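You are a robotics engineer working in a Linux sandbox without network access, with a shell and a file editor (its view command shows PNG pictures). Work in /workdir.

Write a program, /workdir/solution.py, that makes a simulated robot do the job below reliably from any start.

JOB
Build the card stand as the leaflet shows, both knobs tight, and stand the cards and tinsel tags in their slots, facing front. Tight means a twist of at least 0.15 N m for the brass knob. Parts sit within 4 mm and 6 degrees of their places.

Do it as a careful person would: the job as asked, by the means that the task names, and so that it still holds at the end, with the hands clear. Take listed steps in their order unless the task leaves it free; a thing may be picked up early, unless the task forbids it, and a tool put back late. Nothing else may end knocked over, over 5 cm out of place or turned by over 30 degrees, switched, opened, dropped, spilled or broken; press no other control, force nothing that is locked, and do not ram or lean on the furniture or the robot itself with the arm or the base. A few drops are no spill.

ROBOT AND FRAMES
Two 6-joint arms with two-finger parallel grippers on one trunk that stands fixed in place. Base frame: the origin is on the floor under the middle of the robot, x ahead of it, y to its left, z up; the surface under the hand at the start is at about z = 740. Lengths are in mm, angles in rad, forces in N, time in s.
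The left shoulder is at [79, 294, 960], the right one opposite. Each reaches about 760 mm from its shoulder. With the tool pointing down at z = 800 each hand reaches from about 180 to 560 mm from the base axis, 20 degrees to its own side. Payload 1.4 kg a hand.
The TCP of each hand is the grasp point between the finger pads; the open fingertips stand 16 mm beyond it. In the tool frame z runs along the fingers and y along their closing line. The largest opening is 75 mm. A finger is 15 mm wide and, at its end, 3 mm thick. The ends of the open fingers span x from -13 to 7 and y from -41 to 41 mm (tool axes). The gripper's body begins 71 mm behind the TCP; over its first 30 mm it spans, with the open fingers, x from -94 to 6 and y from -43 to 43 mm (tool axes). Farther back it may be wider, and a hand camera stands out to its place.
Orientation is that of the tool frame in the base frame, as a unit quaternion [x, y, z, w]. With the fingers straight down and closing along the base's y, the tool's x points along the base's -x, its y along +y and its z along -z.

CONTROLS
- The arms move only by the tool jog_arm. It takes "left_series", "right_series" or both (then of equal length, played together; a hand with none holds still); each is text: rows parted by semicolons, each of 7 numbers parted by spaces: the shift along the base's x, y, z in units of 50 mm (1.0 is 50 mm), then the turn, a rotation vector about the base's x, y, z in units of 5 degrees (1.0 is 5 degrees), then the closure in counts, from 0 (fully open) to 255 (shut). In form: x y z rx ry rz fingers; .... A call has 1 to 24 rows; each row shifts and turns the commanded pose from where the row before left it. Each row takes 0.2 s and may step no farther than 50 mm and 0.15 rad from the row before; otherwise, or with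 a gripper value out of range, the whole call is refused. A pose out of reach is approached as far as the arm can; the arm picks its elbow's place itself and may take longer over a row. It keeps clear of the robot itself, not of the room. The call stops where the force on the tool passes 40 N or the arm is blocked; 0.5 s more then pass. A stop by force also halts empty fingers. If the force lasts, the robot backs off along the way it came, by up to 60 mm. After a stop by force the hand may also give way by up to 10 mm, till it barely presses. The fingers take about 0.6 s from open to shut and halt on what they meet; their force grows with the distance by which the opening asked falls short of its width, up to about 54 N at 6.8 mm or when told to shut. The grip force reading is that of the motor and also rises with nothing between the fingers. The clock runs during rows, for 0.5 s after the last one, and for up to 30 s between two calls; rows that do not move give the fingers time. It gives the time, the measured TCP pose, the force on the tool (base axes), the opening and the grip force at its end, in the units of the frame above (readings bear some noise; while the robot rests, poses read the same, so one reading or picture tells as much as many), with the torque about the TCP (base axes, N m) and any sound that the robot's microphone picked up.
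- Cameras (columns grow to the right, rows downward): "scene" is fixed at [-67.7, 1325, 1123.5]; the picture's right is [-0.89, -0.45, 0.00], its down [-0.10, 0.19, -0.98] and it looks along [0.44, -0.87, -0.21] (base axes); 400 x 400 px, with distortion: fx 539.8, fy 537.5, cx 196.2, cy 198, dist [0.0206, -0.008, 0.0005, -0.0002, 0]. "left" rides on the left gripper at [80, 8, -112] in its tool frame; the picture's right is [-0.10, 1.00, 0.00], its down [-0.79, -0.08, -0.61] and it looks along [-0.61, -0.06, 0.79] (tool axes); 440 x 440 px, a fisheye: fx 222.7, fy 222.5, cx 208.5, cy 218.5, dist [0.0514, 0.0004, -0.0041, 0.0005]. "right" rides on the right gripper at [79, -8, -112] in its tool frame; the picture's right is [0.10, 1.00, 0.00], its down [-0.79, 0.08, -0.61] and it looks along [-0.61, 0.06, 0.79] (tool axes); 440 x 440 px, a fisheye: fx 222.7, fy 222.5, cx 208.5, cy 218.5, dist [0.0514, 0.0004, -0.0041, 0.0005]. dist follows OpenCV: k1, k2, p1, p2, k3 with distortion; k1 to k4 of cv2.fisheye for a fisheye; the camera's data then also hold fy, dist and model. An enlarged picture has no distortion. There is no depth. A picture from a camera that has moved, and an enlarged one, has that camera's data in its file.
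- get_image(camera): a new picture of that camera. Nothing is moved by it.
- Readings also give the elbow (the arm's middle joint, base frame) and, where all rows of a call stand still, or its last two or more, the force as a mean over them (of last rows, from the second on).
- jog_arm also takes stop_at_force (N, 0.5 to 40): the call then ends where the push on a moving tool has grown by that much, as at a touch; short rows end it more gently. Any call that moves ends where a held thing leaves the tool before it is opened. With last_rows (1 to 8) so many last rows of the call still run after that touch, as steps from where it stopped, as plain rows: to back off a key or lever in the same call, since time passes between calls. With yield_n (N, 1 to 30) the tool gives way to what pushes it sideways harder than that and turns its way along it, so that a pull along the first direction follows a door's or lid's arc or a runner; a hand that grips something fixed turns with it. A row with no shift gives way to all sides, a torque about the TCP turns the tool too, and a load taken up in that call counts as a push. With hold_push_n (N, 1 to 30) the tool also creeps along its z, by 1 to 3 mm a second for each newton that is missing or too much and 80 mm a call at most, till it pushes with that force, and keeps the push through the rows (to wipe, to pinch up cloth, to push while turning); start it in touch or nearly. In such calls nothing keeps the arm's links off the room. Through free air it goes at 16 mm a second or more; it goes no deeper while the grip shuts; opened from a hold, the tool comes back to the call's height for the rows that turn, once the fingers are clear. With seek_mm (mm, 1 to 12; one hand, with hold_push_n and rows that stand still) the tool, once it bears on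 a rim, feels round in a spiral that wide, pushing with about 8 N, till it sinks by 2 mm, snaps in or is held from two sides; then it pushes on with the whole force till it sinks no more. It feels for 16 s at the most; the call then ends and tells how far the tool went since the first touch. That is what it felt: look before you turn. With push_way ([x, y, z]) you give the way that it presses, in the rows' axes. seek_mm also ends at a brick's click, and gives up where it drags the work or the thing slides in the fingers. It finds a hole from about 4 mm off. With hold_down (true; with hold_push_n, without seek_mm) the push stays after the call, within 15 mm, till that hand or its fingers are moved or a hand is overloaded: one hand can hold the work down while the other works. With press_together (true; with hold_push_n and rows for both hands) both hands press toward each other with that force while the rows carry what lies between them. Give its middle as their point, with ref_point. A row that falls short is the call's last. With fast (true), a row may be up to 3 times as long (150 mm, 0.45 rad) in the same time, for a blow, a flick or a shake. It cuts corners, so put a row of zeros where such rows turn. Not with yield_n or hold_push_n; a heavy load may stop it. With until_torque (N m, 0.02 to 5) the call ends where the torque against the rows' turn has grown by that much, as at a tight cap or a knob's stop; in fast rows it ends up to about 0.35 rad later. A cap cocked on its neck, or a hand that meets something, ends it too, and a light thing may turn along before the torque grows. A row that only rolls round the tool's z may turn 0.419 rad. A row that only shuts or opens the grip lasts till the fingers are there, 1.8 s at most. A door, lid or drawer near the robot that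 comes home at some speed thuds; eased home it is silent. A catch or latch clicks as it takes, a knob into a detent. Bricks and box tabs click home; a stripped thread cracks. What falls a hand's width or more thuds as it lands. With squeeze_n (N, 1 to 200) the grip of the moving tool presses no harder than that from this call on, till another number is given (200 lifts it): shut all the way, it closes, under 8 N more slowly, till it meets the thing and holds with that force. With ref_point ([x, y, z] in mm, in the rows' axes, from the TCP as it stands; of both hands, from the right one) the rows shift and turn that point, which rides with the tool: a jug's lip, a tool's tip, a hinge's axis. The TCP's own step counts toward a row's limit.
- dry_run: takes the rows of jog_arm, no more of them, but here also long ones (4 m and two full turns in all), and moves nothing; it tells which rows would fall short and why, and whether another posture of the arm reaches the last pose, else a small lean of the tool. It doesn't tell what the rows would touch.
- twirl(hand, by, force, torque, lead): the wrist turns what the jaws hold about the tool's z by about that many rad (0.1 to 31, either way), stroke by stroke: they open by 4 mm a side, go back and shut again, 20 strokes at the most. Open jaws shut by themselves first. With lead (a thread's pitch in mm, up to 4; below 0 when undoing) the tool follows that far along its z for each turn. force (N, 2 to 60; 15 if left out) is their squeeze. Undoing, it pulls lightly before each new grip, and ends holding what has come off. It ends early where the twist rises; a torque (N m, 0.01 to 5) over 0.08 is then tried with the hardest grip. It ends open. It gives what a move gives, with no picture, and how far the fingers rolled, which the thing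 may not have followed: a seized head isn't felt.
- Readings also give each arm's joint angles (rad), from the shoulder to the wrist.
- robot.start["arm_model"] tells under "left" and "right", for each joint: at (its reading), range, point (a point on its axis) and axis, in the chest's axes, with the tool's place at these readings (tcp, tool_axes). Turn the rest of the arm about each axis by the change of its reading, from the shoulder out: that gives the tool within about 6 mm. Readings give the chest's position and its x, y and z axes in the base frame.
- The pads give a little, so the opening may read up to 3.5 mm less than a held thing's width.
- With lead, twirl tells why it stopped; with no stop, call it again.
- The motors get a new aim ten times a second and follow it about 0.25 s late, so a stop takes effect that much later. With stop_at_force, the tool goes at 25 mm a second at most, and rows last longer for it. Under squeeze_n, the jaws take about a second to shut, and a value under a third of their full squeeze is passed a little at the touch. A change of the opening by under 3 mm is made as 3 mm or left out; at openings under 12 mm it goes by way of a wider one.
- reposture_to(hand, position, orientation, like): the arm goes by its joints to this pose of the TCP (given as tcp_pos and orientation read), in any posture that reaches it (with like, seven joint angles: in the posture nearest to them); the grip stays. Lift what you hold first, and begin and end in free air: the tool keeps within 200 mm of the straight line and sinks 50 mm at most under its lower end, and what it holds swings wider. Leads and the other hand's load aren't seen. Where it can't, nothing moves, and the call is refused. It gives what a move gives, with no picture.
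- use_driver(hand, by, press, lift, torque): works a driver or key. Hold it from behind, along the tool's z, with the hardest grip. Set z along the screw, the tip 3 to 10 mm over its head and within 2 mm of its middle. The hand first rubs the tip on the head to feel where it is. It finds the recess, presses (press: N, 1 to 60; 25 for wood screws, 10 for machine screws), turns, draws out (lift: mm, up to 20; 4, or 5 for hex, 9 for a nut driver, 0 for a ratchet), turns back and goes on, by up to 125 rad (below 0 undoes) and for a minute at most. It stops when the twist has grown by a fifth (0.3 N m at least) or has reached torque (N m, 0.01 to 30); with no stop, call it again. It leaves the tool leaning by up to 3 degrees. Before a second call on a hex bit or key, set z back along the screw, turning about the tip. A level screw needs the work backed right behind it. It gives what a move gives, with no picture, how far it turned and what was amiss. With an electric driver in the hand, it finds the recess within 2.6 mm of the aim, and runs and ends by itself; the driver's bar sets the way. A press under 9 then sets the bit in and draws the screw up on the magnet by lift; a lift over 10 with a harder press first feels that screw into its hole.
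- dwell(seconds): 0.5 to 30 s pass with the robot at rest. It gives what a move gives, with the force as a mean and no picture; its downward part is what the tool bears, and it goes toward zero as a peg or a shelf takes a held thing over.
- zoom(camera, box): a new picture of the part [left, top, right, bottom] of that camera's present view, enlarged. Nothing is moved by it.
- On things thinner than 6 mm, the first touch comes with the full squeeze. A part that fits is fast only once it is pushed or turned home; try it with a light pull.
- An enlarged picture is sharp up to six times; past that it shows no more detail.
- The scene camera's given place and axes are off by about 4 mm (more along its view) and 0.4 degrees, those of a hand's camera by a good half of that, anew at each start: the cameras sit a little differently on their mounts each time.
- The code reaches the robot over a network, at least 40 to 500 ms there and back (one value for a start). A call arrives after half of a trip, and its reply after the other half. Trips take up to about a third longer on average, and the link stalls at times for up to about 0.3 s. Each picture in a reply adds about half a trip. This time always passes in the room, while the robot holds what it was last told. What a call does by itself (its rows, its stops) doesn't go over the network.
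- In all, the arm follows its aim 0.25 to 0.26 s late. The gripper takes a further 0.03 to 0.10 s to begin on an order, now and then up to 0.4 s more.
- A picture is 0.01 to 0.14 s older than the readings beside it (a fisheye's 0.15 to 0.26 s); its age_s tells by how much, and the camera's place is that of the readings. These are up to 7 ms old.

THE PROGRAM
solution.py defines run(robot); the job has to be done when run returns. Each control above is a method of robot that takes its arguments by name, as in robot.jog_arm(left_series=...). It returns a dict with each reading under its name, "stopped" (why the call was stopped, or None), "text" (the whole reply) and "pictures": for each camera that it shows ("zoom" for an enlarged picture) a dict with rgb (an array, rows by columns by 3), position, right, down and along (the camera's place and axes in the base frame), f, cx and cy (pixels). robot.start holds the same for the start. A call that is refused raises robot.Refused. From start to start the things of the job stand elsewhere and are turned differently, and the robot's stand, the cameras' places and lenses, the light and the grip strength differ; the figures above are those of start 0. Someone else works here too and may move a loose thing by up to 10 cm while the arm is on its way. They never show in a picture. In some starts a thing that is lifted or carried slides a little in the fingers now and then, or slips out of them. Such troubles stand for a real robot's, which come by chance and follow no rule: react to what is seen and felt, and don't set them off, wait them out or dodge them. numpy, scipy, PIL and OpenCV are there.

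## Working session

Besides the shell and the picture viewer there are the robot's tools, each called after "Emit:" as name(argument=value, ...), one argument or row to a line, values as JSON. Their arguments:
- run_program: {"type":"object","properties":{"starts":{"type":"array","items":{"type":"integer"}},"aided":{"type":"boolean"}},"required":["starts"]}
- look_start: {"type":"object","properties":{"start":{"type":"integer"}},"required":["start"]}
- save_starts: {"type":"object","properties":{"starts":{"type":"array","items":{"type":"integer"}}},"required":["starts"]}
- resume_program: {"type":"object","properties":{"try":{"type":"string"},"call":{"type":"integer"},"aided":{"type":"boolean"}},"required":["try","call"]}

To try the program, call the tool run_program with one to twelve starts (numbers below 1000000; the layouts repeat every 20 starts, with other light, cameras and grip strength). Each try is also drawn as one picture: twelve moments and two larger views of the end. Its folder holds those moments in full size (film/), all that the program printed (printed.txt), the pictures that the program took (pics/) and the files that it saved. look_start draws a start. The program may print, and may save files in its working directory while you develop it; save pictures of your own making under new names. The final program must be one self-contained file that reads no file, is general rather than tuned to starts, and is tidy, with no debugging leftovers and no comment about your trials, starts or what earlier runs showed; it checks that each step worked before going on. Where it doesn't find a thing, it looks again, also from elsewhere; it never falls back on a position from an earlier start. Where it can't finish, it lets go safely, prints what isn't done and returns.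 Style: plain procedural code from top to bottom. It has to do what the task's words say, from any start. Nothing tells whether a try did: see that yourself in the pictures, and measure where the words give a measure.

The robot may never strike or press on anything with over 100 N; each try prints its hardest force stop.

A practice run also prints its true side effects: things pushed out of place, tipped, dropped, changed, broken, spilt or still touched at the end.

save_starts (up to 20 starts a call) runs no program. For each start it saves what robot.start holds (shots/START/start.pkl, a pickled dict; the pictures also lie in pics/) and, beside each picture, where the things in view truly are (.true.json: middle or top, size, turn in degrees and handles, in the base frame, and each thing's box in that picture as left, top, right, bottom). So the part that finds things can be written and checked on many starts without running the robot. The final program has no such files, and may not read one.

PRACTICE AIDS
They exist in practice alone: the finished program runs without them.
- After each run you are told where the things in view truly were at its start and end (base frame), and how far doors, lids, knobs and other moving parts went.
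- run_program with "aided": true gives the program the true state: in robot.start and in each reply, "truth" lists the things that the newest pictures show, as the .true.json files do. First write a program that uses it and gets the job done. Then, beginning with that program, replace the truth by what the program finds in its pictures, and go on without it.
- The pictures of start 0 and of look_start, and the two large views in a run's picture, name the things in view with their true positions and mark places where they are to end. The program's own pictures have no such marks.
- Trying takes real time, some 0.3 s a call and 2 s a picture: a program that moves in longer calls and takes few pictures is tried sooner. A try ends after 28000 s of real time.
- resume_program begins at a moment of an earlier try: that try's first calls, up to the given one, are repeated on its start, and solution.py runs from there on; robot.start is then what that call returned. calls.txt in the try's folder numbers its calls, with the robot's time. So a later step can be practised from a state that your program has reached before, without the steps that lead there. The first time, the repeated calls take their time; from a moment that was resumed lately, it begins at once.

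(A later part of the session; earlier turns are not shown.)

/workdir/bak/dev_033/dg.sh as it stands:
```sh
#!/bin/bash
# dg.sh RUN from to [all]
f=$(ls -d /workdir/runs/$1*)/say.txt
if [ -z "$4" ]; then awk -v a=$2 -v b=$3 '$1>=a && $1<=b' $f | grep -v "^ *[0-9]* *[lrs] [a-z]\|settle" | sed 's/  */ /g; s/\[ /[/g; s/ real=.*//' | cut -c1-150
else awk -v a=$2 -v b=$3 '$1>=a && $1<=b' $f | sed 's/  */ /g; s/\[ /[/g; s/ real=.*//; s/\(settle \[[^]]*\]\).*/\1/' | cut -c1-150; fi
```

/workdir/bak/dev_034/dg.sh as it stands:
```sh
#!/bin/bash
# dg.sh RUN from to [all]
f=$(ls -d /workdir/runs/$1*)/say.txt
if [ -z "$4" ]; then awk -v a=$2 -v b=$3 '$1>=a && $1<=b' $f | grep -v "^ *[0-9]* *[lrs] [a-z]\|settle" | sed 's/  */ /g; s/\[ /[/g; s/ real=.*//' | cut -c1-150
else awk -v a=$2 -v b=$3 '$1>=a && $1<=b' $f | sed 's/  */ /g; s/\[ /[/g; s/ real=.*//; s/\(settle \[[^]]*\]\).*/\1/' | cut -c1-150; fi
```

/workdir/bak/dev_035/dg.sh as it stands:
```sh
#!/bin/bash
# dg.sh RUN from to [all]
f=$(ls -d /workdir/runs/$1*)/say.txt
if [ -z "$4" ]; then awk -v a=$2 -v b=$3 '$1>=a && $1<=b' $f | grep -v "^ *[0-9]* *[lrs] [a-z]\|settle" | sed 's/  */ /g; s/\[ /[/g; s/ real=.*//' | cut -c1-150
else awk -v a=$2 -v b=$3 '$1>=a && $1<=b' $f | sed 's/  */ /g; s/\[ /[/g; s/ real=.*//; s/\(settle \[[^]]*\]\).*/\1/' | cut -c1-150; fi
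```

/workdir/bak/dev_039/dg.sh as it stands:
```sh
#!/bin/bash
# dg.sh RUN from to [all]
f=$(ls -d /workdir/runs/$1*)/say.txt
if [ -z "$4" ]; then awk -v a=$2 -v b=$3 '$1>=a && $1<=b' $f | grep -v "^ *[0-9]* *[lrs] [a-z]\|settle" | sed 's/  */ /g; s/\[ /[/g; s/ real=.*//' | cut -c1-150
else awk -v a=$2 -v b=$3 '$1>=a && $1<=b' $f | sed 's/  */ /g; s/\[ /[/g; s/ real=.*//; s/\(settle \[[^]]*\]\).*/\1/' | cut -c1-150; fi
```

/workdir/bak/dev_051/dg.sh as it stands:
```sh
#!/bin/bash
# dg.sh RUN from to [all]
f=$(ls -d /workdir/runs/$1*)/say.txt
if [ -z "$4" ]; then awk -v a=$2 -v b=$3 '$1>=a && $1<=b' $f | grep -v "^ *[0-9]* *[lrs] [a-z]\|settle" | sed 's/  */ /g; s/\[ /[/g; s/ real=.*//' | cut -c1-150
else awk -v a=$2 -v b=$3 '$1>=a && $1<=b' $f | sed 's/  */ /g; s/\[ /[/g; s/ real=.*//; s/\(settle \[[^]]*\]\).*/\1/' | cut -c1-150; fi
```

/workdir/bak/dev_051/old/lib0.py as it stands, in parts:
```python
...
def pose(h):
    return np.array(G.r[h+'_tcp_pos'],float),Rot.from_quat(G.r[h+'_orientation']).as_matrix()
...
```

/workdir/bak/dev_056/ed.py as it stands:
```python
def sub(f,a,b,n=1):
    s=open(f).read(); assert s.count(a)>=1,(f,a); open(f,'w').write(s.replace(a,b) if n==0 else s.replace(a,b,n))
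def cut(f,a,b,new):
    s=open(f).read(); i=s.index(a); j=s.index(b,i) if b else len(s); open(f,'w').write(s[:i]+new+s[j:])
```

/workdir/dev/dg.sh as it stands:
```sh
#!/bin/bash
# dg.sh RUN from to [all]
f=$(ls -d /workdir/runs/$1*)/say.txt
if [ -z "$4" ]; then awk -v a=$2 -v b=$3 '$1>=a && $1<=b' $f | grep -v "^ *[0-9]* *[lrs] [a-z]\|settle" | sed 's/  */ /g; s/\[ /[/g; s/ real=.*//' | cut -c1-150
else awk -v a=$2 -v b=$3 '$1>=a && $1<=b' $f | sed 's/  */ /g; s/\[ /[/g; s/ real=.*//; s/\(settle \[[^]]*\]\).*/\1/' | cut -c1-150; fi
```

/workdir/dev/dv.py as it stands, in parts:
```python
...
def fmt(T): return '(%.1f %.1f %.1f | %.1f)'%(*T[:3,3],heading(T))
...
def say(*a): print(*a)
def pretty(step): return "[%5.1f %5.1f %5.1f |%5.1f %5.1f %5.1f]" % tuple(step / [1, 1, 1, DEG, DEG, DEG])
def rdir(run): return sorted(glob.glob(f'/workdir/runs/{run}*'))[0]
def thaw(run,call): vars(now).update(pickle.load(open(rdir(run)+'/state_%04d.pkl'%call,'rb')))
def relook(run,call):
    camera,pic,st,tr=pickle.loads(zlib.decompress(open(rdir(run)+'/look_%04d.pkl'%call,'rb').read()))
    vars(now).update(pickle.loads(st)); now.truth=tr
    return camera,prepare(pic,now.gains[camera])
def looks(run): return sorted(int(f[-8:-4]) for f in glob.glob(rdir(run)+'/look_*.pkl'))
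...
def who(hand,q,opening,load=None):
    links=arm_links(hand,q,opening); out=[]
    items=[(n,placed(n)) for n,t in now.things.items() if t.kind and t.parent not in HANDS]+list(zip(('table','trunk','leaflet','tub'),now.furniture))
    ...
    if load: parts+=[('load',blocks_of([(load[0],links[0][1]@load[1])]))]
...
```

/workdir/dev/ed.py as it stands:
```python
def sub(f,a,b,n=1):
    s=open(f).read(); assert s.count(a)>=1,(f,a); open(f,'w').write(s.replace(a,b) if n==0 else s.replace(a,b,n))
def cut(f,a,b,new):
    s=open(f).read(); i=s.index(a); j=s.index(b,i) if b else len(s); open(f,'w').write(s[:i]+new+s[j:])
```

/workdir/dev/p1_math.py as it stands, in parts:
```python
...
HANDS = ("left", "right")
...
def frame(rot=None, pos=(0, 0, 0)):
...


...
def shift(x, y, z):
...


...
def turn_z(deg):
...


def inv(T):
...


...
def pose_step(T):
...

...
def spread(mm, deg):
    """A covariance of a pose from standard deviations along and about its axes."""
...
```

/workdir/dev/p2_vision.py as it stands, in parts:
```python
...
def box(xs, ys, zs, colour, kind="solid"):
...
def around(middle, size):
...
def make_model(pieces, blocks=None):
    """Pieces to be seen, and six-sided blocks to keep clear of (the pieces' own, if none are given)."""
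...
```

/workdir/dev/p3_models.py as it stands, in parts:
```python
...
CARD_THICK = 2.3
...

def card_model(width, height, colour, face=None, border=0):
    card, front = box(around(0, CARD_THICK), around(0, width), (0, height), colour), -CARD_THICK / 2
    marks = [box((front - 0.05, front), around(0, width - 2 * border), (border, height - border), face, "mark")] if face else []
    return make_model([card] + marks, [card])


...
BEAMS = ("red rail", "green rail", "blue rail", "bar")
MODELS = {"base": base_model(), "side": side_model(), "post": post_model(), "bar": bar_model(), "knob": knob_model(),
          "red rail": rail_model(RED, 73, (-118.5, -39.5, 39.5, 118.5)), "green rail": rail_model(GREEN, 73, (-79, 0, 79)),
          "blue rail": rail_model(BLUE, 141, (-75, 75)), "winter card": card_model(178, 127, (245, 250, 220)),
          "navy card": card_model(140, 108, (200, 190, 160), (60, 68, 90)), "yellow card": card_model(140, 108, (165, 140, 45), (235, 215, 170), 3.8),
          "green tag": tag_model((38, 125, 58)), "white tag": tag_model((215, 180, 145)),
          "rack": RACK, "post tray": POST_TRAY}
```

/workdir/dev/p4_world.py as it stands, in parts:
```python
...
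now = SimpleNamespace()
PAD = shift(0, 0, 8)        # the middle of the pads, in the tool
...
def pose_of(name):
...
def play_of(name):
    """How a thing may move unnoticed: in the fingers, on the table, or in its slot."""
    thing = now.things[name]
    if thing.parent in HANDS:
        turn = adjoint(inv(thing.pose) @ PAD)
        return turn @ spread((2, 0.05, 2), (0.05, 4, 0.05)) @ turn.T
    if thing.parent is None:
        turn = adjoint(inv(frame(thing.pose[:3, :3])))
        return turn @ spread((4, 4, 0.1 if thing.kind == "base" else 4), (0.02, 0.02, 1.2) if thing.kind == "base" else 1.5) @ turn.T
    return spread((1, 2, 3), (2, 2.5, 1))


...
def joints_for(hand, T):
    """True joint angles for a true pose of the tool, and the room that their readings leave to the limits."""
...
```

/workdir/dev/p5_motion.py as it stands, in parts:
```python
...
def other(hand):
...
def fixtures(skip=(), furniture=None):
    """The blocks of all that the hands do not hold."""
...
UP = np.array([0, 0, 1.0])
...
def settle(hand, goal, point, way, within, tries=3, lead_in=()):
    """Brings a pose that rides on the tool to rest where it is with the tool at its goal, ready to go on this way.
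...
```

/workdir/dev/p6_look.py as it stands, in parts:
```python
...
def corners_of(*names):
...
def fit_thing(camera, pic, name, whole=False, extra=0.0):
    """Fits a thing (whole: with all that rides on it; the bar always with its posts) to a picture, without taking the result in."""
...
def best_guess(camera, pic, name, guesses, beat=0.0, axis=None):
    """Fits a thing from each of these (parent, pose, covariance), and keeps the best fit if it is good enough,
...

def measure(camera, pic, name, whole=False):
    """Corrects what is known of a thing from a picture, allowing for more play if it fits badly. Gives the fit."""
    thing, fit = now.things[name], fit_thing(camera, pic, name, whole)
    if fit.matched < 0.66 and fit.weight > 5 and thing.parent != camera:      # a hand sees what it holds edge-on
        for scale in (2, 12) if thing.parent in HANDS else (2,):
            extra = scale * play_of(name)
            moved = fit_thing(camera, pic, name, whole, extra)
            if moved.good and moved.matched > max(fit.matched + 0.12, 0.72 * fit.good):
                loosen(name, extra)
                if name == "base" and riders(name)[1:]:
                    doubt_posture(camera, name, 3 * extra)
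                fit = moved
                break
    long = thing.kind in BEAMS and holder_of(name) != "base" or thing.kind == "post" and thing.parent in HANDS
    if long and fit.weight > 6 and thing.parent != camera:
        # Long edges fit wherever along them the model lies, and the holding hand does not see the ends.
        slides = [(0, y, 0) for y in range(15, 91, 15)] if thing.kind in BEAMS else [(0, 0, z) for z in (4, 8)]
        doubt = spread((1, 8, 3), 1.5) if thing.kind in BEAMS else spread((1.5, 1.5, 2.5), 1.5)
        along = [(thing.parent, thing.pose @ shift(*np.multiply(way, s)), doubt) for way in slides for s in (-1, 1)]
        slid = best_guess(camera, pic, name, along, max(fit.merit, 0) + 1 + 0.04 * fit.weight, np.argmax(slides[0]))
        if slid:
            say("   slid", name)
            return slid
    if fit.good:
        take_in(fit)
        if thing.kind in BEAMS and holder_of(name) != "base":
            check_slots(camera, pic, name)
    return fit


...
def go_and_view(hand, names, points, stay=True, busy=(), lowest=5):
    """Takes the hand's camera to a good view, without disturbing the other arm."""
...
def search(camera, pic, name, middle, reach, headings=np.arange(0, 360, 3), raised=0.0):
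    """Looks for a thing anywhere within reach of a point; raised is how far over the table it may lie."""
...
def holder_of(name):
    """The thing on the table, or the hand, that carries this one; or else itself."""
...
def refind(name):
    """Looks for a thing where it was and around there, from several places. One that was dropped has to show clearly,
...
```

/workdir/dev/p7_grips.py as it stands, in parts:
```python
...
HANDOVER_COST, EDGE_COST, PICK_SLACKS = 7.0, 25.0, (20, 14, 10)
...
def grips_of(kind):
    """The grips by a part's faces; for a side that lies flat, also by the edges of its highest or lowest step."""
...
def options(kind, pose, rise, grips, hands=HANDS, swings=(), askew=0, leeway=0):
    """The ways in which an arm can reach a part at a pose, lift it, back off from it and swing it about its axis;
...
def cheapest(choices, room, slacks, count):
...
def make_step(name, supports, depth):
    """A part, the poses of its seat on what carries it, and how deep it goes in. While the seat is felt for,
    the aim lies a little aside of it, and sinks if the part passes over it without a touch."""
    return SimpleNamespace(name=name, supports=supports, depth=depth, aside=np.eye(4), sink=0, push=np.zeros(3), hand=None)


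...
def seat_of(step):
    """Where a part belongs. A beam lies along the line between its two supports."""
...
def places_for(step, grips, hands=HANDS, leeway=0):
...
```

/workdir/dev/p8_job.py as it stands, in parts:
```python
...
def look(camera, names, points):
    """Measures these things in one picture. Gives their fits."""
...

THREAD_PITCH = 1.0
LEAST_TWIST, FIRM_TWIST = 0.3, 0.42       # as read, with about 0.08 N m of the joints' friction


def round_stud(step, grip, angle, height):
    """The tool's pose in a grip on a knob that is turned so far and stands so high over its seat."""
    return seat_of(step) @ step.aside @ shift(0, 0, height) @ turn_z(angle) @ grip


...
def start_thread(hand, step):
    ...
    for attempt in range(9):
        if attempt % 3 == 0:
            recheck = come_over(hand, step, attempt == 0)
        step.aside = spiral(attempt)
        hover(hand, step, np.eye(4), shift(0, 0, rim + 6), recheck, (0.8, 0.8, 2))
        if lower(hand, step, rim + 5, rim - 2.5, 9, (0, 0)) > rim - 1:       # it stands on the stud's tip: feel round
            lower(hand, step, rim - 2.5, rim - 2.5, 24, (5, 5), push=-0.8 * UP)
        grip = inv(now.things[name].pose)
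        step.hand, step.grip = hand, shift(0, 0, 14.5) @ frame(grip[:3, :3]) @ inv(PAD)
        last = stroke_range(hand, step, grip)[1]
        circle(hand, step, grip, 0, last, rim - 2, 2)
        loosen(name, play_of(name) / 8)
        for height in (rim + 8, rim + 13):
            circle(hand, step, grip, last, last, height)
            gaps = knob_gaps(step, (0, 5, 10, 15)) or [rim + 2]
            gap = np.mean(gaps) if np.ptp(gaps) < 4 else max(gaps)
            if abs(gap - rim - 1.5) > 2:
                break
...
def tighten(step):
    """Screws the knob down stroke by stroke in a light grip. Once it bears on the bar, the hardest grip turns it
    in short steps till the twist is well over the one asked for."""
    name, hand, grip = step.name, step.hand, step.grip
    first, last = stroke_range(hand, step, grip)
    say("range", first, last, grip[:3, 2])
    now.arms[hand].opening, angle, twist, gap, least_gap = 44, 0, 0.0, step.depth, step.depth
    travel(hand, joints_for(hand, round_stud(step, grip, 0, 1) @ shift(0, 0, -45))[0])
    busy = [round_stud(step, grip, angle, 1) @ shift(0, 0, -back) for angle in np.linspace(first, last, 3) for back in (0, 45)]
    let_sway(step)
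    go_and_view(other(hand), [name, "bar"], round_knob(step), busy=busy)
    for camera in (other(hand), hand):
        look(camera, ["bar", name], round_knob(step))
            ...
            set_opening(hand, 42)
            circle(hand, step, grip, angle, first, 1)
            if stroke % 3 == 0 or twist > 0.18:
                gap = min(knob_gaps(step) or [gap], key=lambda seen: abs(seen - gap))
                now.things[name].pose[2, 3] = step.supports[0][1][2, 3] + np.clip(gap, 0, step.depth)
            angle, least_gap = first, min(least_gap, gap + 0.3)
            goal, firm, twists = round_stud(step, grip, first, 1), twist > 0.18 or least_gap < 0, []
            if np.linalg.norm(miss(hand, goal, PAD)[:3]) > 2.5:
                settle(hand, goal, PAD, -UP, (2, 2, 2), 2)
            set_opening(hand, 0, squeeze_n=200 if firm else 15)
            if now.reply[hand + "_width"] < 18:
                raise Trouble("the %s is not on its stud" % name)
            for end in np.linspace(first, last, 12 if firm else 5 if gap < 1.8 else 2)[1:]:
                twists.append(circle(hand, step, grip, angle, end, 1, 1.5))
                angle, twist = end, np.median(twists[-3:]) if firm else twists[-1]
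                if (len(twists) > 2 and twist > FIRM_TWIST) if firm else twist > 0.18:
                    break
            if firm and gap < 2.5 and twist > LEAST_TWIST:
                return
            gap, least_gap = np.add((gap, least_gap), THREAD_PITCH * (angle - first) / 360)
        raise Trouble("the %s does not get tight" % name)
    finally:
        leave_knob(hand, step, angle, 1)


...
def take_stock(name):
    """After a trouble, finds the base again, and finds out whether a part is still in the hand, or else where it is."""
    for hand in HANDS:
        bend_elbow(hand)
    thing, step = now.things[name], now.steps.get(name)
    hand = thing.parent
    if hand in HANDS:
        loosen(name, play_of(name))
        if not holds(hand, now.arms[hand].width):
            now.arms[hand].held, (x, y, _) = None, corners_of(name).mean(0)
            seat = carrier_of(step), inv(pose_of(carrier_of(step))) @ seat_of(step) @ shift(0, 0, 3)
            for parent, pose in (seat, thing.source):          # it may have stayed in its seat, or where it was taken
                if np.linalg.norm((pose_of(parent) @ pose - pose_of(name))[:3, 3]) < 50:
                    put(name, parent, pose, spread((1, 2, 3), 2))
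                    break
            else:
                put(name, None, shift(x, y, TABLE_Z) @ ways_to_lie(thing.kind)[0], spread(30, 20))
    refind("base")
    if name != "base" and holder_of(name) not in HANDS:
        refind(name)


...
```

View /workdir/pics/a.png

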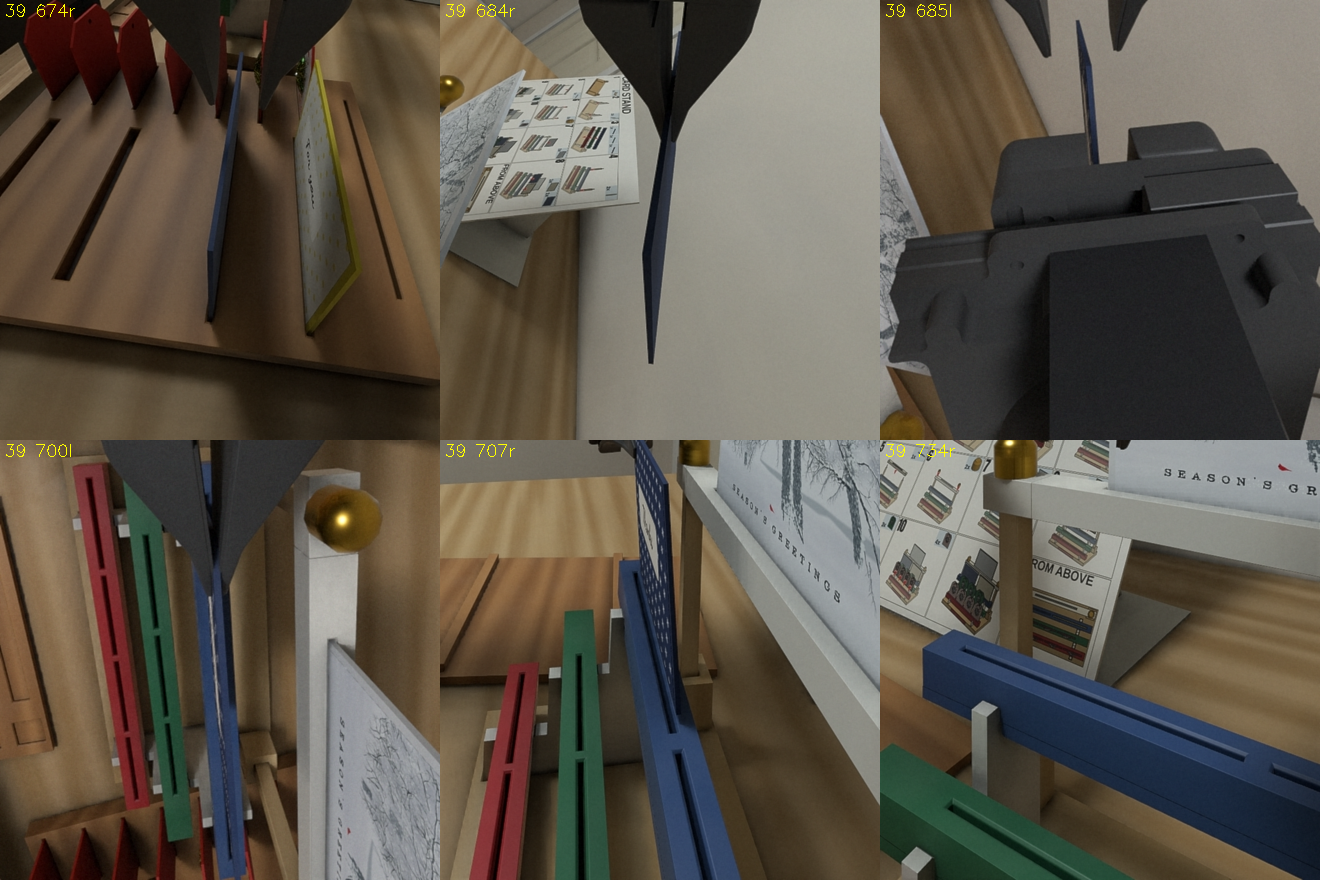

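```bash
cd /workdir/dev; python3 - <<'E'
from ed import *
sub('p3_models.py','''def card_model(width, height, colour, face=None, border=0):
    card, front = box(around(0, CARD_THICK), around(0, width), (0, height), colour), -CARD_THICK / 2
    marks = [box((front - 0.05, front), around(0, width - 2 * border), (border, height - border), face, "mark")] if face else []
    return make_model([card] + marks, [card])
''','''def card_model(width, height, colour, label=None):
    """A card, with a pale label (ys, zs) on its front."""
    card, front = box(around(0, CARD_THICK), around(0, width), (0, height), colour), -CARD_THICK / 2
    return make_model([card] + ([box((front - 0.05, front), *label, (230, 212, 170), "mark")] if label else []), [card])
''')
sub('p3_models.py','''"navy card": card_model(140, 108, (200, 190, 160), (60, 68, 90)), "yellow card": card_model(140, 108, (165, 140, 45), (235, 215, 170), 3.8),''','''"navy card": card_model(140, 108, (55, 68, 95), ((-35.2, 47.5), (42, 72.8))),
          "yellow card": card_model(140, 108, (165, 140, 45), ((-66.2, 66.2), (3.8, 104.2))),''')
E
cat > nv.py <<'E'
exec(open('/workdir/dev/dv.py').read())
name='navy card'; new=MODELS[name]; front=-1.15
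card=box(around(0,2.3),around(0,140),(0,108),(200,190,160))
old=make_model([card,box((front-.05,front),around(0,140),(0,108),(60,68,90),'mark')],[card])
rows=[]
for run in ['058_start%d'%s for s in (133,134,135,137,138,139,140,141)]+['053_start%d'%s for s in (120,121,123,125)]:
    cs=sorted({int(l.split()[0]) for l in open(rdir(run)+'/say.txt') if name in l and l.split()[1] in 'lr' and l.split()[2]=='navy'})[:14]
    for c in cs:
        if c not in looks(run): continue
        camera,pic=relook(run,c); r=[now.things[name].parent==camera]
        for m in (old,new):
            MODELS[name]=m; f=fit_thing(camera,pic,name); r+=[f.matched,f.weight,f.colour,f.good]
        rows.append(r)
        if run.endswith('139') and not r[0]: print(c,camera,np.array(r[1:],float),pretty(f.step))
rows=np.array(rows,float)
for own in (0,1): print(own,(rows[:,0]==own).sum(),rows[rows[:,0]==own].mean(0))
E
python3 nv.py
```

```text
674 right [ 0.92 25.23  0.35  1.    0.86 13.37  0.21  1.  ] [ -1.1  -1.0  -0.2 |  0.0   0.8  -0.6]
685 left [ 0.73 22.08  0.58  1.    0.87 20.77  0.46  1.  ] [ -0.6   0.6  -1.4 | -0.2   0.3   0.1]
696 right [ 0.76 35.28  0.64  1.    0.92 28.97  0.79  1.  ] [ -0.9   6.0  -2.6 |  4.2   0.2  -0.2]
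698 right [ 0.56 27.09  0.5   1.    0.94 24.91  0.55  1.  ] [  2.7  -1.3  -2.3 | -0.0  -0.6   0.0]
701 right [ 0.65 29.78  0.56  1.    0.95 25.86  0.58  1.  ] [ -0.2   0.2  -0.2 | -0.1  -0.7  -0.4]
707 right [ 0.82 24.92  0.48  1.    0.72 24.02  0.52  1.  ] [  0.1   1.9   2.2 |  0.5   0.2   0.0]
711 right [ 0.69 26.79  0.51  1.    0.54 24.69  0.5   1.  ] [ -0.2  -0.0   0.3 | -0.1  -0.1   0.1]
716 right [ 0.8  24.97  0.48  1.    0.7  24.36  0.52  1.  ] [  0.1  -2.0   4.8 | -1.1   0.1   0.0]
0 100 [ 0.    0.81 28.11  0.5   0.98  0.88 23.93  0.64  0.98]
1 52 [ 1.    0.55 17.02  0.37  0.79  0.76 15.28  0.49  0.92]
```

```bash
cd /workdir/dev; grep -n "slide rack" -A26 ../runs/058_start134/say.txt | grep -v settle | cut -c1-150 | sed 's/  */ /g' | head -24; ./dg.sh 058_start134 770 782 all | head -20; grep -h "no grip" ../runs/058_start136/say.txt -B3 -A12 | cut -c1-120| sed 's/  */ /g' | head -24
```

```text
686: 682 slide rack [array([ 235. , -433.9])]
687- 684 close look 0.8809694454947096 [ -0.7 -0.6 -0.6 | 0.3 -0.0 -0.1]
690- 690 short {'right': array([-4.2, -0.6, 0. ])} 70.1 [6.5, -0.2, -0.9]
691- 693 refind rack
692- 695 r base m0.90 w13.1 c0.50 [ -0.2 0.9 0.2 | 0.0 0.0 -0.0] 
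693- 695 r rack m0.89 w217.8 c0.79 [ 1.5 1.0 -2.9 | 0.3 -0.6 -0.3] 
694- 695 == do_step winter card t=1524 real=2449 pics=156 cpu=104
695- 697 r rack m0.76 w124.8 c0.62 [ 1.3 -1.1 0.3 | -0.6 -0.6 -0.7] 
696- 697 r winter card m0.97 w13.7 c0.91 [ 0.8 -0.5 0.6 | 0.1 -2.0 -0.3] 
697- 697 close_on right winter card pad [ 0. 0. 113.] z [ 0. -0.3 -1. ]
701- 702 glide [ 1.9 -1.3 34.1 | -0.2 -0.5 -0.1] [-77.5 -78. ] [-2.2, 0.7, -1.7]
702- 702 hand_over right
703- 706 r winter card m0.97 w15.1 c0.57 [ -0.6 -0.0 -0.7 | 0.2 0.2 -0.1] 
704- 707 l winter card m1.00 w15.3 c0.89 [ -0.1 -0.4 -1.4 | -0.2 -0.2 0.2] 
705- 707 close_on left winter card pad [ 0. 75. 57.1] z [ 0. -1. -0.3]
708- 712 == insert left winter card t=1565 real=2510 pics=159 cpu=107
709- 716 l bar m1.00 w 6.1 c0.86 [ -1.8 -0.5 -0.1 | -0.0 0.1 -1.0] 
710- 716 l winter card m0.90 w 7.5 c0.94 [ -0.2 -0.3 0.7 | -0.3 0.1 -0.1] 
711- 717 r bar m0.95 w38.4 c0.90 [ 1.5 -0.9 -0.9 | -0.1 0.8 0.5] 
712- 717 r winter card m0.85 w14.1 c0.90 [ -0.0 -0.2 -1.5 | 0.3 0.0 -0.4] 
--
854: 804 slide rack [array([ 241.4, -433. ]), array([ 391.2, -433.9])]
855- 806 close look 0.839242406494025 [ -1.3 -0.9 3.0 | 0.5 0.4 0.5]
860- 813 short {'right': array([ 0.1, -2.3, 7.7])} 70.1 [0.8, -0.3, -11.2]
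 770 r blue rail m0.95 w21.6 c0.88 [0.1 -0.0 -0.0 | 0.1 -0.1 -0.0] 
 770 r navy card m0.97 w29.2 c0.50 [-0.3 0.1 0.0 | -0.1 -0.1 -0.3] 
 770 seated? navy card [-0.5 0.2 0.4 | -0.0 -0.3 -0.3] [0.4 0.4]
 770 == do_step yellow card t=1688
 770 TROUBLE yellow card no grip on the yellow card
 770 refind base
 772 r base m0.83 w163.0 c0.49 [0.4 -1.6 -0.3 | -0.0 0.0 -0.2] 
 772 refind yellow card
 774 r base m0.00 w 0.0 c0.50 [0.0 0.0 0.0 | 0.0 0.0 0.0] BAD
 774 r rack m0.77 w73.4 c0.88 [1.4 -1.5 -3.1 | 0.1 -0.4 0.3] 
 774 r yellow card m0.95 w27.9 c0.85 [1.8 1.2 0.2 | 0.4 -1.0 -0.0] 
 774 == do_step yellow card t=1696
 774 TROUBLE yellow card no grip on the yellow card
 774 refind base
 776 r base m0.88 w229.0 c0.71 [-0.1 2.6 0.2 | -0.1 -0.3 0.3] 
 776 refind yellow card
 778 r base m0.82 w28.4 c0.36 [0.7 -1.9 -1.4 | -0.2 0.1 -0.1] 
 778 r rack m0.85 w95.2 c0.84 [-1.2 -1.2 0.3 | -0.3 -0.4 0.0] 
 778 r yellow card m0.92 w25.9 c0.86 [1.0 -0.0 -0.8 | -0.0 -0.2 -0.3] 
 778 == do_step yellow card t=1704
1123 r tag 1 m0.94 w30.4 c0.55 [ -0.2 -0.5 -0.1 | 1.0 -4.4 0.1] 
1123 seated? tag 1 [ 0.1 -0.2 1.8 | 0.1 -4.2 0.3] [1.7 1.8]
1123 == do_step tag 2 t=2422 real=4043 pics=289 cpu=183
1123 TROUBLE tag 2 no grip on the tag 2
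1123 refind base
1125 r base m0.87 w230.7 c0.45 [ -0.1 -1.8 -0.4 | -0.2 0.1 -0.1] 
1125 refind tag 2
1127 r base m0.87 w11.5 c0.50 [ 0.3 0.6 0.7 | 0.1 -0.1 0.2] 
1127 r rack m0.85 w76.6 c0.70 [ -1.2 -0.6 0.1 | -0.0 -0.7 -0.0] 
1127 r tag 2 m0.91 w36.6 c0.47 [ -0.2 -0.2 0.9 | -0.0 -0.3 -0.0] 
1127 == do_step tag 2 t=2430 real=4054 pics=291 cpu=185
1130 l rack m0.73 w83.0 c0.65 [ 2.2 1.8 -0.2 | 0.1 0.0 0.3] 
1130 l tag 2 m0.89 w16.9 c0.48 [ 1.0 0.3 -0.3 | -0.1 -0.3 0.1] 
1130 close_on left tag 2 pad [ 0. 0. 87.] z [ 0. -0.5 -0.9]
1131 settle [ 4.1 3.4 1.7 | -0.5 0.4 -0.1] [ -5.9 -14.1 18.2 1.8 10. -3.3] [ 0.1 -0.4 0.5]
1132 settle [ 0.1 0.9 1.5 | 0.1 -0.1 -0.1] [ -4.9 -15.9 18.9 2.9 12. -3.5] [-0.2 0.2 0.1]
```

```bash
cd /workdir/dev; cat > g1.py <<'E'
exec(open('/workdir/dev/dv.py').read())
import collections
run,call,name=sys.argv[1],int(sys.argv[2]),sys.argv[3]
thaw(run,call); step=now.steps[name]; kind=now.things[name].kind; room=fixtures([name])
print('seat',fmt(seat_of(step)),'part',fmt(pose_of(name)),'whim',now.whim)
def desc(o): return '%s pad %s z %s x %s cost %.1f full %.1f'%(o.hand,(o.grip.pose@PAD)[1:3,3],o.grip.pose[:3,2].round(1),o.grip.pose[:3,0].round(1),o.cost,o.full or -1)
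for leeway in (0,2,3.5):
    places=places_for(step,grips_of(kind),leeway=leeway); ok=cheapest(places,room,[12],40)
    print('leeway',leeway,len(places),collections.Counter(p.hand for p in places),'free',len(ok))
    for o in ok[:8]: print('  ',desc(o))
    if not ok:
        for o in places[:6]: print('  -',desc(o),who(o.hand,joints_for(o.hand,o.tool)[0],14)[:2])
for leeway in (0,3):
    picks=options(kind,pose_of(name),35,grips_of(kind),leeway=leeway); ok=cheapest(picks,room,PICK_SLACKS,200)
    print('picks',len(picks),len(ok),collections.Counter(p.hand for p in ok))
    for o in ok[:3]: print('  ',desc(o))
E
python3 g1.py 058_start134 770 "yellow card"; python3 g1.py 058_start136 1123 "tag 2"
```

```text
seat (537.4 -111.9 863.0 | 3.9) part (469.4 -434.8 747.5 | -0.5) whim 0.0
leeway 0 23 Counter({'left': 22, 'right': 1}) free 0
  - left pad [35. 94.] z [ 0.  -0.9 -0.5] x [-0.   0.5 -0.9] cost 2.1 full inf [(np.float64(-22.0), 'hand3', 'navy card'), (np.float64(-12.8), 'hand2', 'navy card')]
  - left pad [35. 94.] z [ 0.  -1.  -0.3] x [-0.   0.3 -1. ] cost 2.1 full inf [(np.float64(-22.1), 'hand3', 'navy card'), (np.float64(-12.9), 'hand2', 'navy card')]
  - left pad [56. 94.] z [ 0.  -0.9 -0.5] x [-0.   0.5 -0.9] cost 2.3 full inf [(np.float64(-22.1), 'hand3', 'navy card'), (np.float64(-12.9), 'hand2', 'navy card')]
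  - left pad [35. 94.] z [ 0. -1.  0.] x [-0. -0. -1.] cost 2.5 full inf [(np.float64(-23.9), 'hand3', 'blue rail'), (np.float64(-22.3), 'hand0', 'navy card')]
  - left pad [56. 94.] z [ 0.  -1.  -0.3] x [-0.   0.3 -1. ] cost 2.7 full inf [(np.float64(-22.3), 'hand3', 'navy card'), (np.float64(-13.1), 'hand2', 'navy card')]
  - left pad [56.  75.6] z [ 0.  -0.9 -0.5] x [-0.   0.5 -0.9] cost 2.7 full inf [(np.float64(-22.2), 'hand3', 'navy card'), (np.float64(-13.0), 'hand2', 'navy card')]
leeway 2 25 Counter({'left': 24, 'right': 1}) free 0
  - left pad [35. 94.] z [ 0.  -0.9 -0.5] x [-0.   0.5 -0.9] cost 2.1 full inf [(np.float64(-22.0), 'hand3', 'navy card'), (np.float64(-12.8), 'hand2', 'navy card')]
  - left pad [35. 94.] z [ 0.  -1.  -0.3] x [-0.   0.3 -1. ] cost 2.1 full inf [(np.float64(-22.1), 'hand3', 'navy card'), (np.float64(-12.9), 'hand2', 'navy card')]
  - left pad [56. 94.] z [ 0.  -0.9 -0.5] x [-0.   0.5 -0.9] cost 2.3 full inf [(np.float64(-22.1), 'hand3', 'navy card'), (np.float64(-12.9), 'hand2', 'navy card')]
  - left pad [35. 94.] z [ 0. -1.  0.] x [-0. -0. -1.] cost 2.5 full inf [(np.float64(-23.9), 'hand3', 'blue rail'), (np.float64(-22.3), 'hand0', 'navy card')]
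  - left pad [56. 94.] z [ 0.  -1.  -0.3] x [-0.   0.3 -1. ] cost 2.7 full inf [(np.float64(-22.3), 'hand3', 'navy card'), (np.float64(-13.1), 'hand2', 'navy card')]
  - left pad [56.  75.6] z [ 0.  -0.9 -0.5] x [-0.   0.5 -0.9] cost 2.7 full inf [(np.float64(-22.2), 'hand3', 'navy card'), (np.float64(-13.0), 'hand2', 'navy card')]
leeway 3.5 25 Counter({'left': 24, 'right': 1}) free 0
  - left pad [35. 94.] z [ 0.  -0.9 -0.5] x [-0.   0.5 -0.9] cost 2.1 full inf [(np.float64(-22.0), 'hand3', 'navy card'), (np.float64(-12.8), 'hand2', 'navy card')]
  - left pad [35. 94.] z [ 0.  -1.  -0.3] x [-0.   0.3 -1. ] cost 2.1 full inf [(np.float64(-22.1), 'hand3', 'navy card'), (np.float64(-12.9), 'hand2', 'navy card')]
  - left pad [56. 94.] z [ 0.  -0.9 -0.5] x [-0.   0.5 -0.9] cost 2.3 full inf [(np.float64(-22.1), 'hand3', 'navy card'), (np.float64(-12.9), 'hand2', 'navy card')]
  - left pad [35. 94.] z [ 0. -1.  0.] x [-0. -0. -1.] cost 2.5 full inf [(np.float64(-23.9), 'hand3', 'blue rail'), (np.float64(-22.3), 'hand0', 'navy card')]
  - left pad [56. 94.] z [ 0.  -1.  -0.3] x [-0.   0.3 -1. ] cost 2.7 full inf [(np.float64(-22.3), 'hand3', 'navy card'), (np.float64(-13.1), 'hand2', 'navy card')]
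  - left pad [56.  75.6] z [ 0.  -0.9 -0.5] x [-0.   0.5 -0.9] cost 2.7 full inf [(np.float64(-22.2), 'hand3', 'navy card'), (np.float64(-13.0), 'hand2', 'navy card')]
picks 129 94 Counter({'right': 94})
   right pad [ 0. 94.] z [ 0.  0. -1.] x [-0. -1. -0.] cost 0.0 full 0.0
   right pad [ 0. 94.] z [ 0. -0. -1.] x [-0.  1. -0.] cost 0.0 full 0.0
   right pad [ 0. 94.] z [ 0.  -0.3 -1. ] x [-0.  -1.   0.3] cost 0.1 full 0.1
picks 139 114 Counter({'right': 114})
   right pad [ 0. 94.] z [ 0.  0. -1.] x [-0. -1. -0.] cost 0.0 full 0.0
   right pad [ 0. 94.] z [ 0. -0. -1.] x [-0.  1. -0.] cost 0.0 full 0.0
   right pad [ 0. 94.] z [ 0.  -0.3 -1. ] x [-0.  -1.   0.3] cost 0.1 full 0.1
seat (400.7 107.0 785.7 | -0.1) part (309.9 -216.6 746.5 | -1.9) whim 0.0
leeway 0 123 Counter({'left': 85, 'right': 38}) free 12
   left pad [ 0. 87.] z [ 0. -0. -1.] x [-0.  1. -0.] cost 0.7 full 5.6
   left pad [ 0. 91.] z [ 0. -0. -1.] x [-0.  1. -0.] cost 2.4 full 5.9
   left pad [14. 90.] z [ 0. -0. -1.] x [-0.  1. -0.] cost 2.3 full 6.2
   left pad [-13.  86.] z [ 0. -0. -1.] x [-0.  1. -0.] cost 1.5 full 6.4
   left pad [13. 86.] z [ 0. -0. -1.] x [-0.  1. -0.] cost 1.0 full 6.4
   left pad [-14.  90.] z [ 0. -0. -1.] x [-0.  1. -0.] cost 2.9 full 6.4
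   left pad [14. 90.] z [ 0.  0. -1.] x [-0. -1. -0.] cost 3.2 full 7.1
   left pad [13. 86.] z [ 0.  0. -1.] x [-0. -1. -0.] cost 1.8 full 7.2
leeway 2 123 Counter({'left': 85, 'right': 38}) free 13
   left pad [ 0. 87.] z [ 0. -0. -1.] x [-0.  1. -0.] cost 0.7 full 5.6
   left pad [ 0. 91.] z [ 0. -0. -1.] x [-0.  1. -0.] cost 2.4 full 5.9
   left pad [14. 90.] z [ 0. -0. -1.] x [-0.  1. -0.] cost 2.3 full 6.2
   left pad [-13.  86.] z [ 0. -0. -1.] x [-0.  1. -0.] cost 1.5 full 6.4
   left pad [13. 86.] z [ 0. -0. -1.] x [-0.  1. -0.] cost 1.0 full 6.4
   left pad [-14.  90.] z [ 0. -0. -1.] x [-0.  1. -0.] cost 2.9 full 6.4
   left pad [14. 90.] z [ 0.  0. -1.] x [-0. -1. -0.] cost 3.2 full 7.1
   left pad [13. 86.] z [ 0.  0. -1.] x [-0. -1. -0.] cost 1.8 full 7.2
leeway 3.5 124 Counter({'left': 86, 'right': 38}) free 29
   left pad [ 0. 87.] z [ 0. -0. -1.] x [-0.  1. -0.] cost 0.7 full 5.6
   left pad [ 0. 91.] z [ 0. -0. -1.] x [-0.  1. -0.] cost 2.4 full 5.9
   left pad [14. 90.] z [ 0. -0. -1.] x [-0.  1. -0.] cost 2.3 full 6.2
   left pad [-13.  86.] z [ 0. -0. -1.] x [-0.  1. -0.] cost 1.5 full 6.4
   left pad [13. 86.] z [ 0. -0. -1.] x [-0.  1. -0.] cost 1.0 full 6.4
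   left pad [-14.  90.] z [ 0. -0. -1.] x [-0.  1. -0.] cost 2.9 full 6.4
   left pad [14. 90.] z [ 0.  0. -1.] x [-0. -1. -0.] cost 3.2 full 7.1
   left pad [13. 86.] z [ 0.  0. -1.] x [-0. -1. -0.] cost 1.8 full 7.2
picks 121 112 Counter({'right': 83, 'left': 29})
   right pad [ 0. 87.] z [ 0.  0. -1.] x [-0. -1. -0.] cost 0.0 full 0.0
   right pad [ 0. 87.] z [ 0. -0. -1.] x [-0.  1. -0.] cost 0.0 full 0.0
   right pad [ 0. 87.] z [ 0.   0.3 -1. ] x [-0.  -1.  -0.3] cost 0.1 full 0.1
picks 134 119 Counter({'right': 89, 'left': 30})
   right pad [ 0. 87.] z [ 0.  0. -1.] x [-0. -1. -0.] cost 0.0 full 0.0
   right pad [ 0. 87.] z [ 0. -0. -1.] x [-0.  1. -0.] cost 0.0 full 0.0
   right pad [ 0. 87.] z [ 0.   0.3 -1. ] x [-0.  -1.  -0.3] cost 0.1 full 0.1
```

```bash
cd /workdir/dev; cat > ks.py <<'E'
import re,sys,glob,numpy as np
np.set_printoptions(precision=1,suppress=True)
for f in sorted(sum([glob.glob('/workdir/runs/%s*/say.txt'%a) for a in sys.argv[1:]],[])):
    t=open(f).read()
    for m in list(re.finditer(r'== tighten (knob \d).*?(?===)',t,re.S))[:3]:
        b=m[0]; rows=[(float(a),np.array(p.split(),float),float(w)) for a,p,w in re.findall(r'circle (-?\d+) \[([^\]]*)\] ang \S+ j6 \S+ \S+ (\S+)',b)]
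        aim=re.search(r'aim \S+ \[(.*?)\]',b); rg=re.search(r'range (\S+) (\S+) (.*)',b)
        if not aim or not rows: continue
        first,last=float(rg[1]),float(rg[2]); aim=np.array(aim[1].split(),float)
        e=[p for a,p,w in rows if a==last and w<30]; s=[p for a,p,w in rows if a==first and w>30]
        if e and s: print(f[19:27],m[1],rg[1],rg[2],rg[3],'aim',aim,'open',np.mean(s,0)-(*aim,1),'end',np.mean(e,0)-(*aim,1),len(e),'T' if 'TROUBLE' in b else '')
E
python3 ks.py 058 | sed 's/  */ /g'
```

```text
tart132/ knob 0 30 -85 [ 0.5 0.1 -0.9] aim [2.4 1.8] open [ 2.1 -2.1 4.8] end [ 1.8 0.9 -0.8] 19 
tart132/ knob 1 20 -80 [ 0.3 0.4 -0.9] aim [2.2 2.5] open [ 4.2 -2.9 4.6] end [ 7. -13. 0.4] 15 T
tart133/ knob 0 35 -90 [ 0.4 0.3 -0.9] aim [0.3 2.5] open [ 2.1 -0.9 2.8] end [-2.1 -1.9 -0.9] 17 
tart133/ knob 1 20 -70 [ 0.7 -0.1 -0.7] aim [2. 1.5] open [ 1.1 -2. 4.5] end [-1.4 -3.1 -0.8] 23 
tart134/ knob 0 20 -90 [ 0.7 0.1 -0.7] aim [2.5 2.3] open [ 2.7 -3.2 5.2] end [-0.1 0.7 0.9] 19 
tart134/ knob 1 10 -90 [ 0.4 0.5 -0.7] aim [0.4 3. ] open [ 3.5 -2.9 5.1] end [-2.5 -0.8 -1.6] 21 
tart135/ knob 0 30 -90 [ 0.4 0.2 -0.9] aim [0.6 1.4] open [ 2.8 -0.6 3.7] end [-2. -0.9 -0.3] 17 
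tart135/ knob 1 5 -85 [ 0.2 0.7 -0.7] aim [-1.3 3.8] open [ 2.9 -0.9 5.2] end [-1.9 -1.2 -0.6] 25 
tart136/ knob 0 25 -90 [ 0.4 0.2 -0.9] aim [0.7 2.1] open [ 1.5 -1.3 2.7] end [-2.2 0.5 -1.1] 19 T
tart136/ knob 0 20 -90 [ 0.4 0.2 -0.9] aim [0.1 0. ] open [ 1.2 -2.4 1.8] end [-2.6 4. -2.7] 1 T
tart137/ knob 0 10 -90 [ 0.6 0.3 -0.7] aim [2.4 3.5] open [ 2. -2.3 4.8] end [-1.6 0.6 -0.6] 21 
tart137/ knob 1 25 -90 [ 0.3 0.4 -0.9] aim [-0.6 3. ] open [ 3.8 -1.6 4.6] end [-0.8 -0.3 -0.5] 18 
tart138/ knob 0 35 -90 [ 0.4 0.2 -0.9] aim [-0.3 2.2] open [ 1.9 -0.9 2.6] end [-1.3 -1. -1.5] 17 
tart138/ knob 1 15 -75 [ 0.7 -0.1 -0.7] aim [1.2 2.2] open [ 1.1 -1.9 4.8] end [-2.5 -2.7 -1.5] 23 
tart139/ knob 0 20 -90 [ 0.4 0.2 -0.9] aim [0.7 2.1] open [ 1.6 -2.3 3.8] end [ 0.9 2.3 -0.9] 19 
tart139/ knob 1 70 -85 [ 0.4 0.3 -0.9] aim [-0.5 1.7] open [ 3.8 -1.2 3.2] end [-0.2 1. -1. ] 13 
tart140/ knob 0 35 -90 [ 0.5 0.1 -0.9] aim [0.6 1.8] open [ 3.2 -2. 5.1] end [-1.1 0.4 0.2] 17 
tart140/ knob 1 25 -85 [ 0.3 0.4 -0.9] aim [-0.9 1.9] open [ 3.5 -1.1 3.7] end [ 0. -0.7 -0.3] 19 
tart141/ knob 0 25 -90 [ 0.7 0.1 -0.7] aim [2. 2.9] open [ 1.9 -2.1 4.1] end [-1.8 1.1 -1.2] 18 
tart141/ knob 1 35 -80 [ 0.4 0.3 -0.9] aim [1.1 1.8] open [ 3.7 -2.2 4.5] end [-0.5 -1.2 -0.4] 18 
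tart143/ knob 0 25 -90 [ 0.4 0.2 -0.9] aim [1. 2.4] open [ 3.2 -1.9 5. ] end [ 1.5 -0.8 -1.9] 18 
tart143/ knob 1 25 -70 [ 0.5 0.6 -0.7] aim [-1.4 2.6] open [ 3.5 -0.9 4.8] end [-1. 0.5 -0.2] 22 
```

```bash
cd /workdir/dev; python3 - <<'E'
from ed import *
sub('p6_look.py','''    long = thing.kind in BEAMS and holder_of(name) != "base" or thing.kind == "post" and thing.parent in HANDS
    if long and fit.weight > 6 and thing.parent != camera:
        # Long edges fit wherever along them the model lies, and the holding hand does not see the ends.
        slides = [(0, y, 0) for y in range(15, 91, 15)] if thing.kind in BEAMS else [(0, 0, z) for z in (4, 8)]
        doubt = spread((1, 8, 3), 1.5) if thing.kind in BEAMS else spread((1.5, 1.5, 2.5), 1.5)
        along = [(thing.parent, thing.pose @ shift(*np.multiply(way, s)), doubt) for way in slides for s in (-1, 1)]
        slid = best_guess(camera, pic, name, along, max(fit.merit, 0) + 1 + 0.04 * fit.weight, np.argmax(slides[0]))
        if slid:
''','''    slides = slides_of(name, fit.matched)
    if slides and fit.weight > 6 and thing.parent != camera:
        axis, distances, doubt = slides
        along = [(thing.parent, thing.pose @ shift(*np.eye(3)[axis] * way * s), doubt) for way in distances for s in (-1, 1)]
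        slid = best_guess(camera, pic, name, along, max(fit.merit, 0) + 1 + 0.04 * fit.weight, axis)
        if slid:
''')
sub('p6_look.py','''def measure(camera, pic, name, whole=False):''','''def slides_of(name, matched):
    """Long edges fit wherever along them the model lies, so a part may have slid unnoticed: (along which of its axes,
    how far, the doubt that is left), or None."""
    kind, held = now.things[name].kind, now.things[name].parent in HANDS
    if kind in BEAMS and holder_of(name) != "base":
        return 1, range(15, 91, 15), spread((1, 8, 3), 1.5)
    if held and kind == "post":
        return 2, (4, 8), spread((1.5, 1.5, 2.5), 1.5)
    if held and kind != "knob" and matched < 0.8:
        return 2, range(10, 51, 10), spread((1, 5, 4), (4, 1.5, 1))
    return None


def measure(camera, pic, name, whole=False):''')
sub('p8_job.py','''    if name != "base" and holder_of(name) not in HANDS:
        refind(name)
''','''    if thing.parent in HANDS:
        go_and_view(other(hand), [name], corners_of(name), False)
        look(other(hand), [name], corners_of(name))
    elif name != "base":
        refind(name)
''')
sub('p8_job.py','''    return seat_of(step) @ step.aside @ shift(0, 0, height) @ turn_z(angle) @ grip''','''    return seat_of(step) @ step.aside @ shift(*step.drift * angle, height) @ turn_z(angle) @ grip''')
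sub('p8_job.py','''shift(0, 0, 14.5) @ frame(grip[:3, :3]) @ inv(PAD)
''','''shift(0, 0, 14.5) @ frame(grip[:3, :3]) @ inv(KNOB_PAD)
''')
sub('p8_job.py','''THREAD_PITCH = 1.0
''','''THREAD_PITCH = 1.0
KNOB_PAD = shift(-3, 0, 0) @ PAD          # well away from the fingers' straight edge, over which a round knob would pop out
''')
sub('p8_job.py','''    name, hand, grip = step.name, step.hand, step.grip
    first, last''','''    name, hand, grip, step.sink = step.name, step.hand, step.grip, now.whim / 3      # a new attempt grips lower
    first, last''')
sub('p8_job.py','''                settle(hand, goal, PAD, -UP, (2, 2, 2), 2)
''','''                settle(hand, goal, PAD, -UP, (2, 2, 2), 3)
''')
sub('p8_job.py','''            gap, least_gap = np.add(''','''            off = (inv(seat_of(step)) @ (pose_of(hand) - round_stud(step, grip, angle, 1)) @ PAD)[:2, 3]
            if angle < -45 and np.linalg.norm(off) > 5:      # the knob has led the hand: the arm errs the more, the farther it circles
                step.drift += 0.7 * off / angle
            gap, least_gap = np.add(''')
sub('p7_grips.py','''aside=np.eye(4), sink=0, push=np.zeros(3), hand=None)''','''aside=np.eye(4), sink=0, push=np.zeros(3),
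                           hand=None, drift=np.zeros(2))''')
E
cat > fs.py <<'E'
"""all looks at held flat parts by the other hand: which find a slide"""
exec(open('/workdir/dev/dv.py').read())
n=0; t0=time.time()
for run in sys.argv[1:]:
    for l in open(rdir(run)+'/say.txt'):
        w=l.split()
        if len(w)>5 and w[1] in ('l','r') and w[4][0]=='m' and (w[2] in ('side','tag') or w[3]=='card') and float(w[4][1:])<0.82 and int(w[0]) in looks(run):
            name=' '.join(w[2:4]); camera,pic=relook(run,int(w[0])); th=now.things[name]
            if th.parent in HANDS and th.parent!=camera:
                before=th.pose; said=[]; say=lambda *a:said.append(a); f0=fit_thing(camera,pic,name); f=measure(camera,pic,name); n+=1
                if said: print(run[-3:],w[0],camera[0],name,'m%.2f w%.0f -> m%.2f w%.0f'%(f0.matched,f0.weight,f.matched,f.weight),pretty(pose_step(inv(before)@th.pose)))
print(n,time.time()-t0)
E
python3 fs.py 058_start142 | (head -5; tail -1); python3 fs.py 058_start133 | (head -6; tail -1); python3 fs.py 058_start139 058_start134 058_start135 058_start136 058_start137 058_start138 058_start140 058_start141 058_start143
```

```text
142 90 l side 1 m0.35 w27 -> m0.82 w42 [ -0.6   3.2 -33.4 |  1.8   0.4  -0.1]
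142 91 l side 1 m0.28 w30 -> m0.83 w43 [ -1.2   3.3 -33.6 |  1.9   0.4  -0.2]
142 92 l side 1 m0.29 w30 -> m0.83 w43 [ -1.3   3.4 -33.8 |  1.9   0.4  -0.2]
142 96 l side 1 m0.29 w30 -> m0.85 w45 [ -1.9   3.0 -32.7 |  1.3   0.7  -0.8]
142 104 l side 1 m0.33 w30 -> m0.86 w45 [ -2.3  -1.7 -33.1 | -0.2   0.7  -1.3]
133 824 r navy card m0.67 w20 -> m0.95 w19 [  3.1  -0.5 -17.7 |  0.3  -1.4  -0.2]
133 843 r navy card m0.40 w29 -> m0.86 w28 [  2.3   6.8 -15.0 |  2.7  -2.0   0.1]
133 850 r navy card m0.34 w29 -> m0.81 w30 [  2.7   3.1 -13.5 |  2.3  -2.7  -0.9]
133 855 r navy card m0.18 w28 -> m0.95 w24 [  1.7   7.7 -15.4 |  2.7  -1.5  -0.5]
133 864 r navy card m0.53 w24 -> m0.95 w23 [  0.6   3.4 -16.2 |  2.3  -1.4  -0.2]
133 913 r navy card m0.43 w13 -> m0.99 w13 [ -2.7   3.4 -21.5 |  2.6  -0.6   1.1]
139 716 r navy card m0.70 w24 -> m0.89 w26 [ -1.1   0.2  11.4 | -0.2  -0.6  -0.8]
139 728 r navy card m0.68 w22 -> m0.97 w26 [ -1.4  -4.1  20.9 | -1.2  -0.3  -0.8]
136 46 l side 0 m0.62 w31 -> m0.97 w60 [  0.5  -7.0 -14.6 |  1.4   1.3  -0.3]
53 23.96110701560974
```

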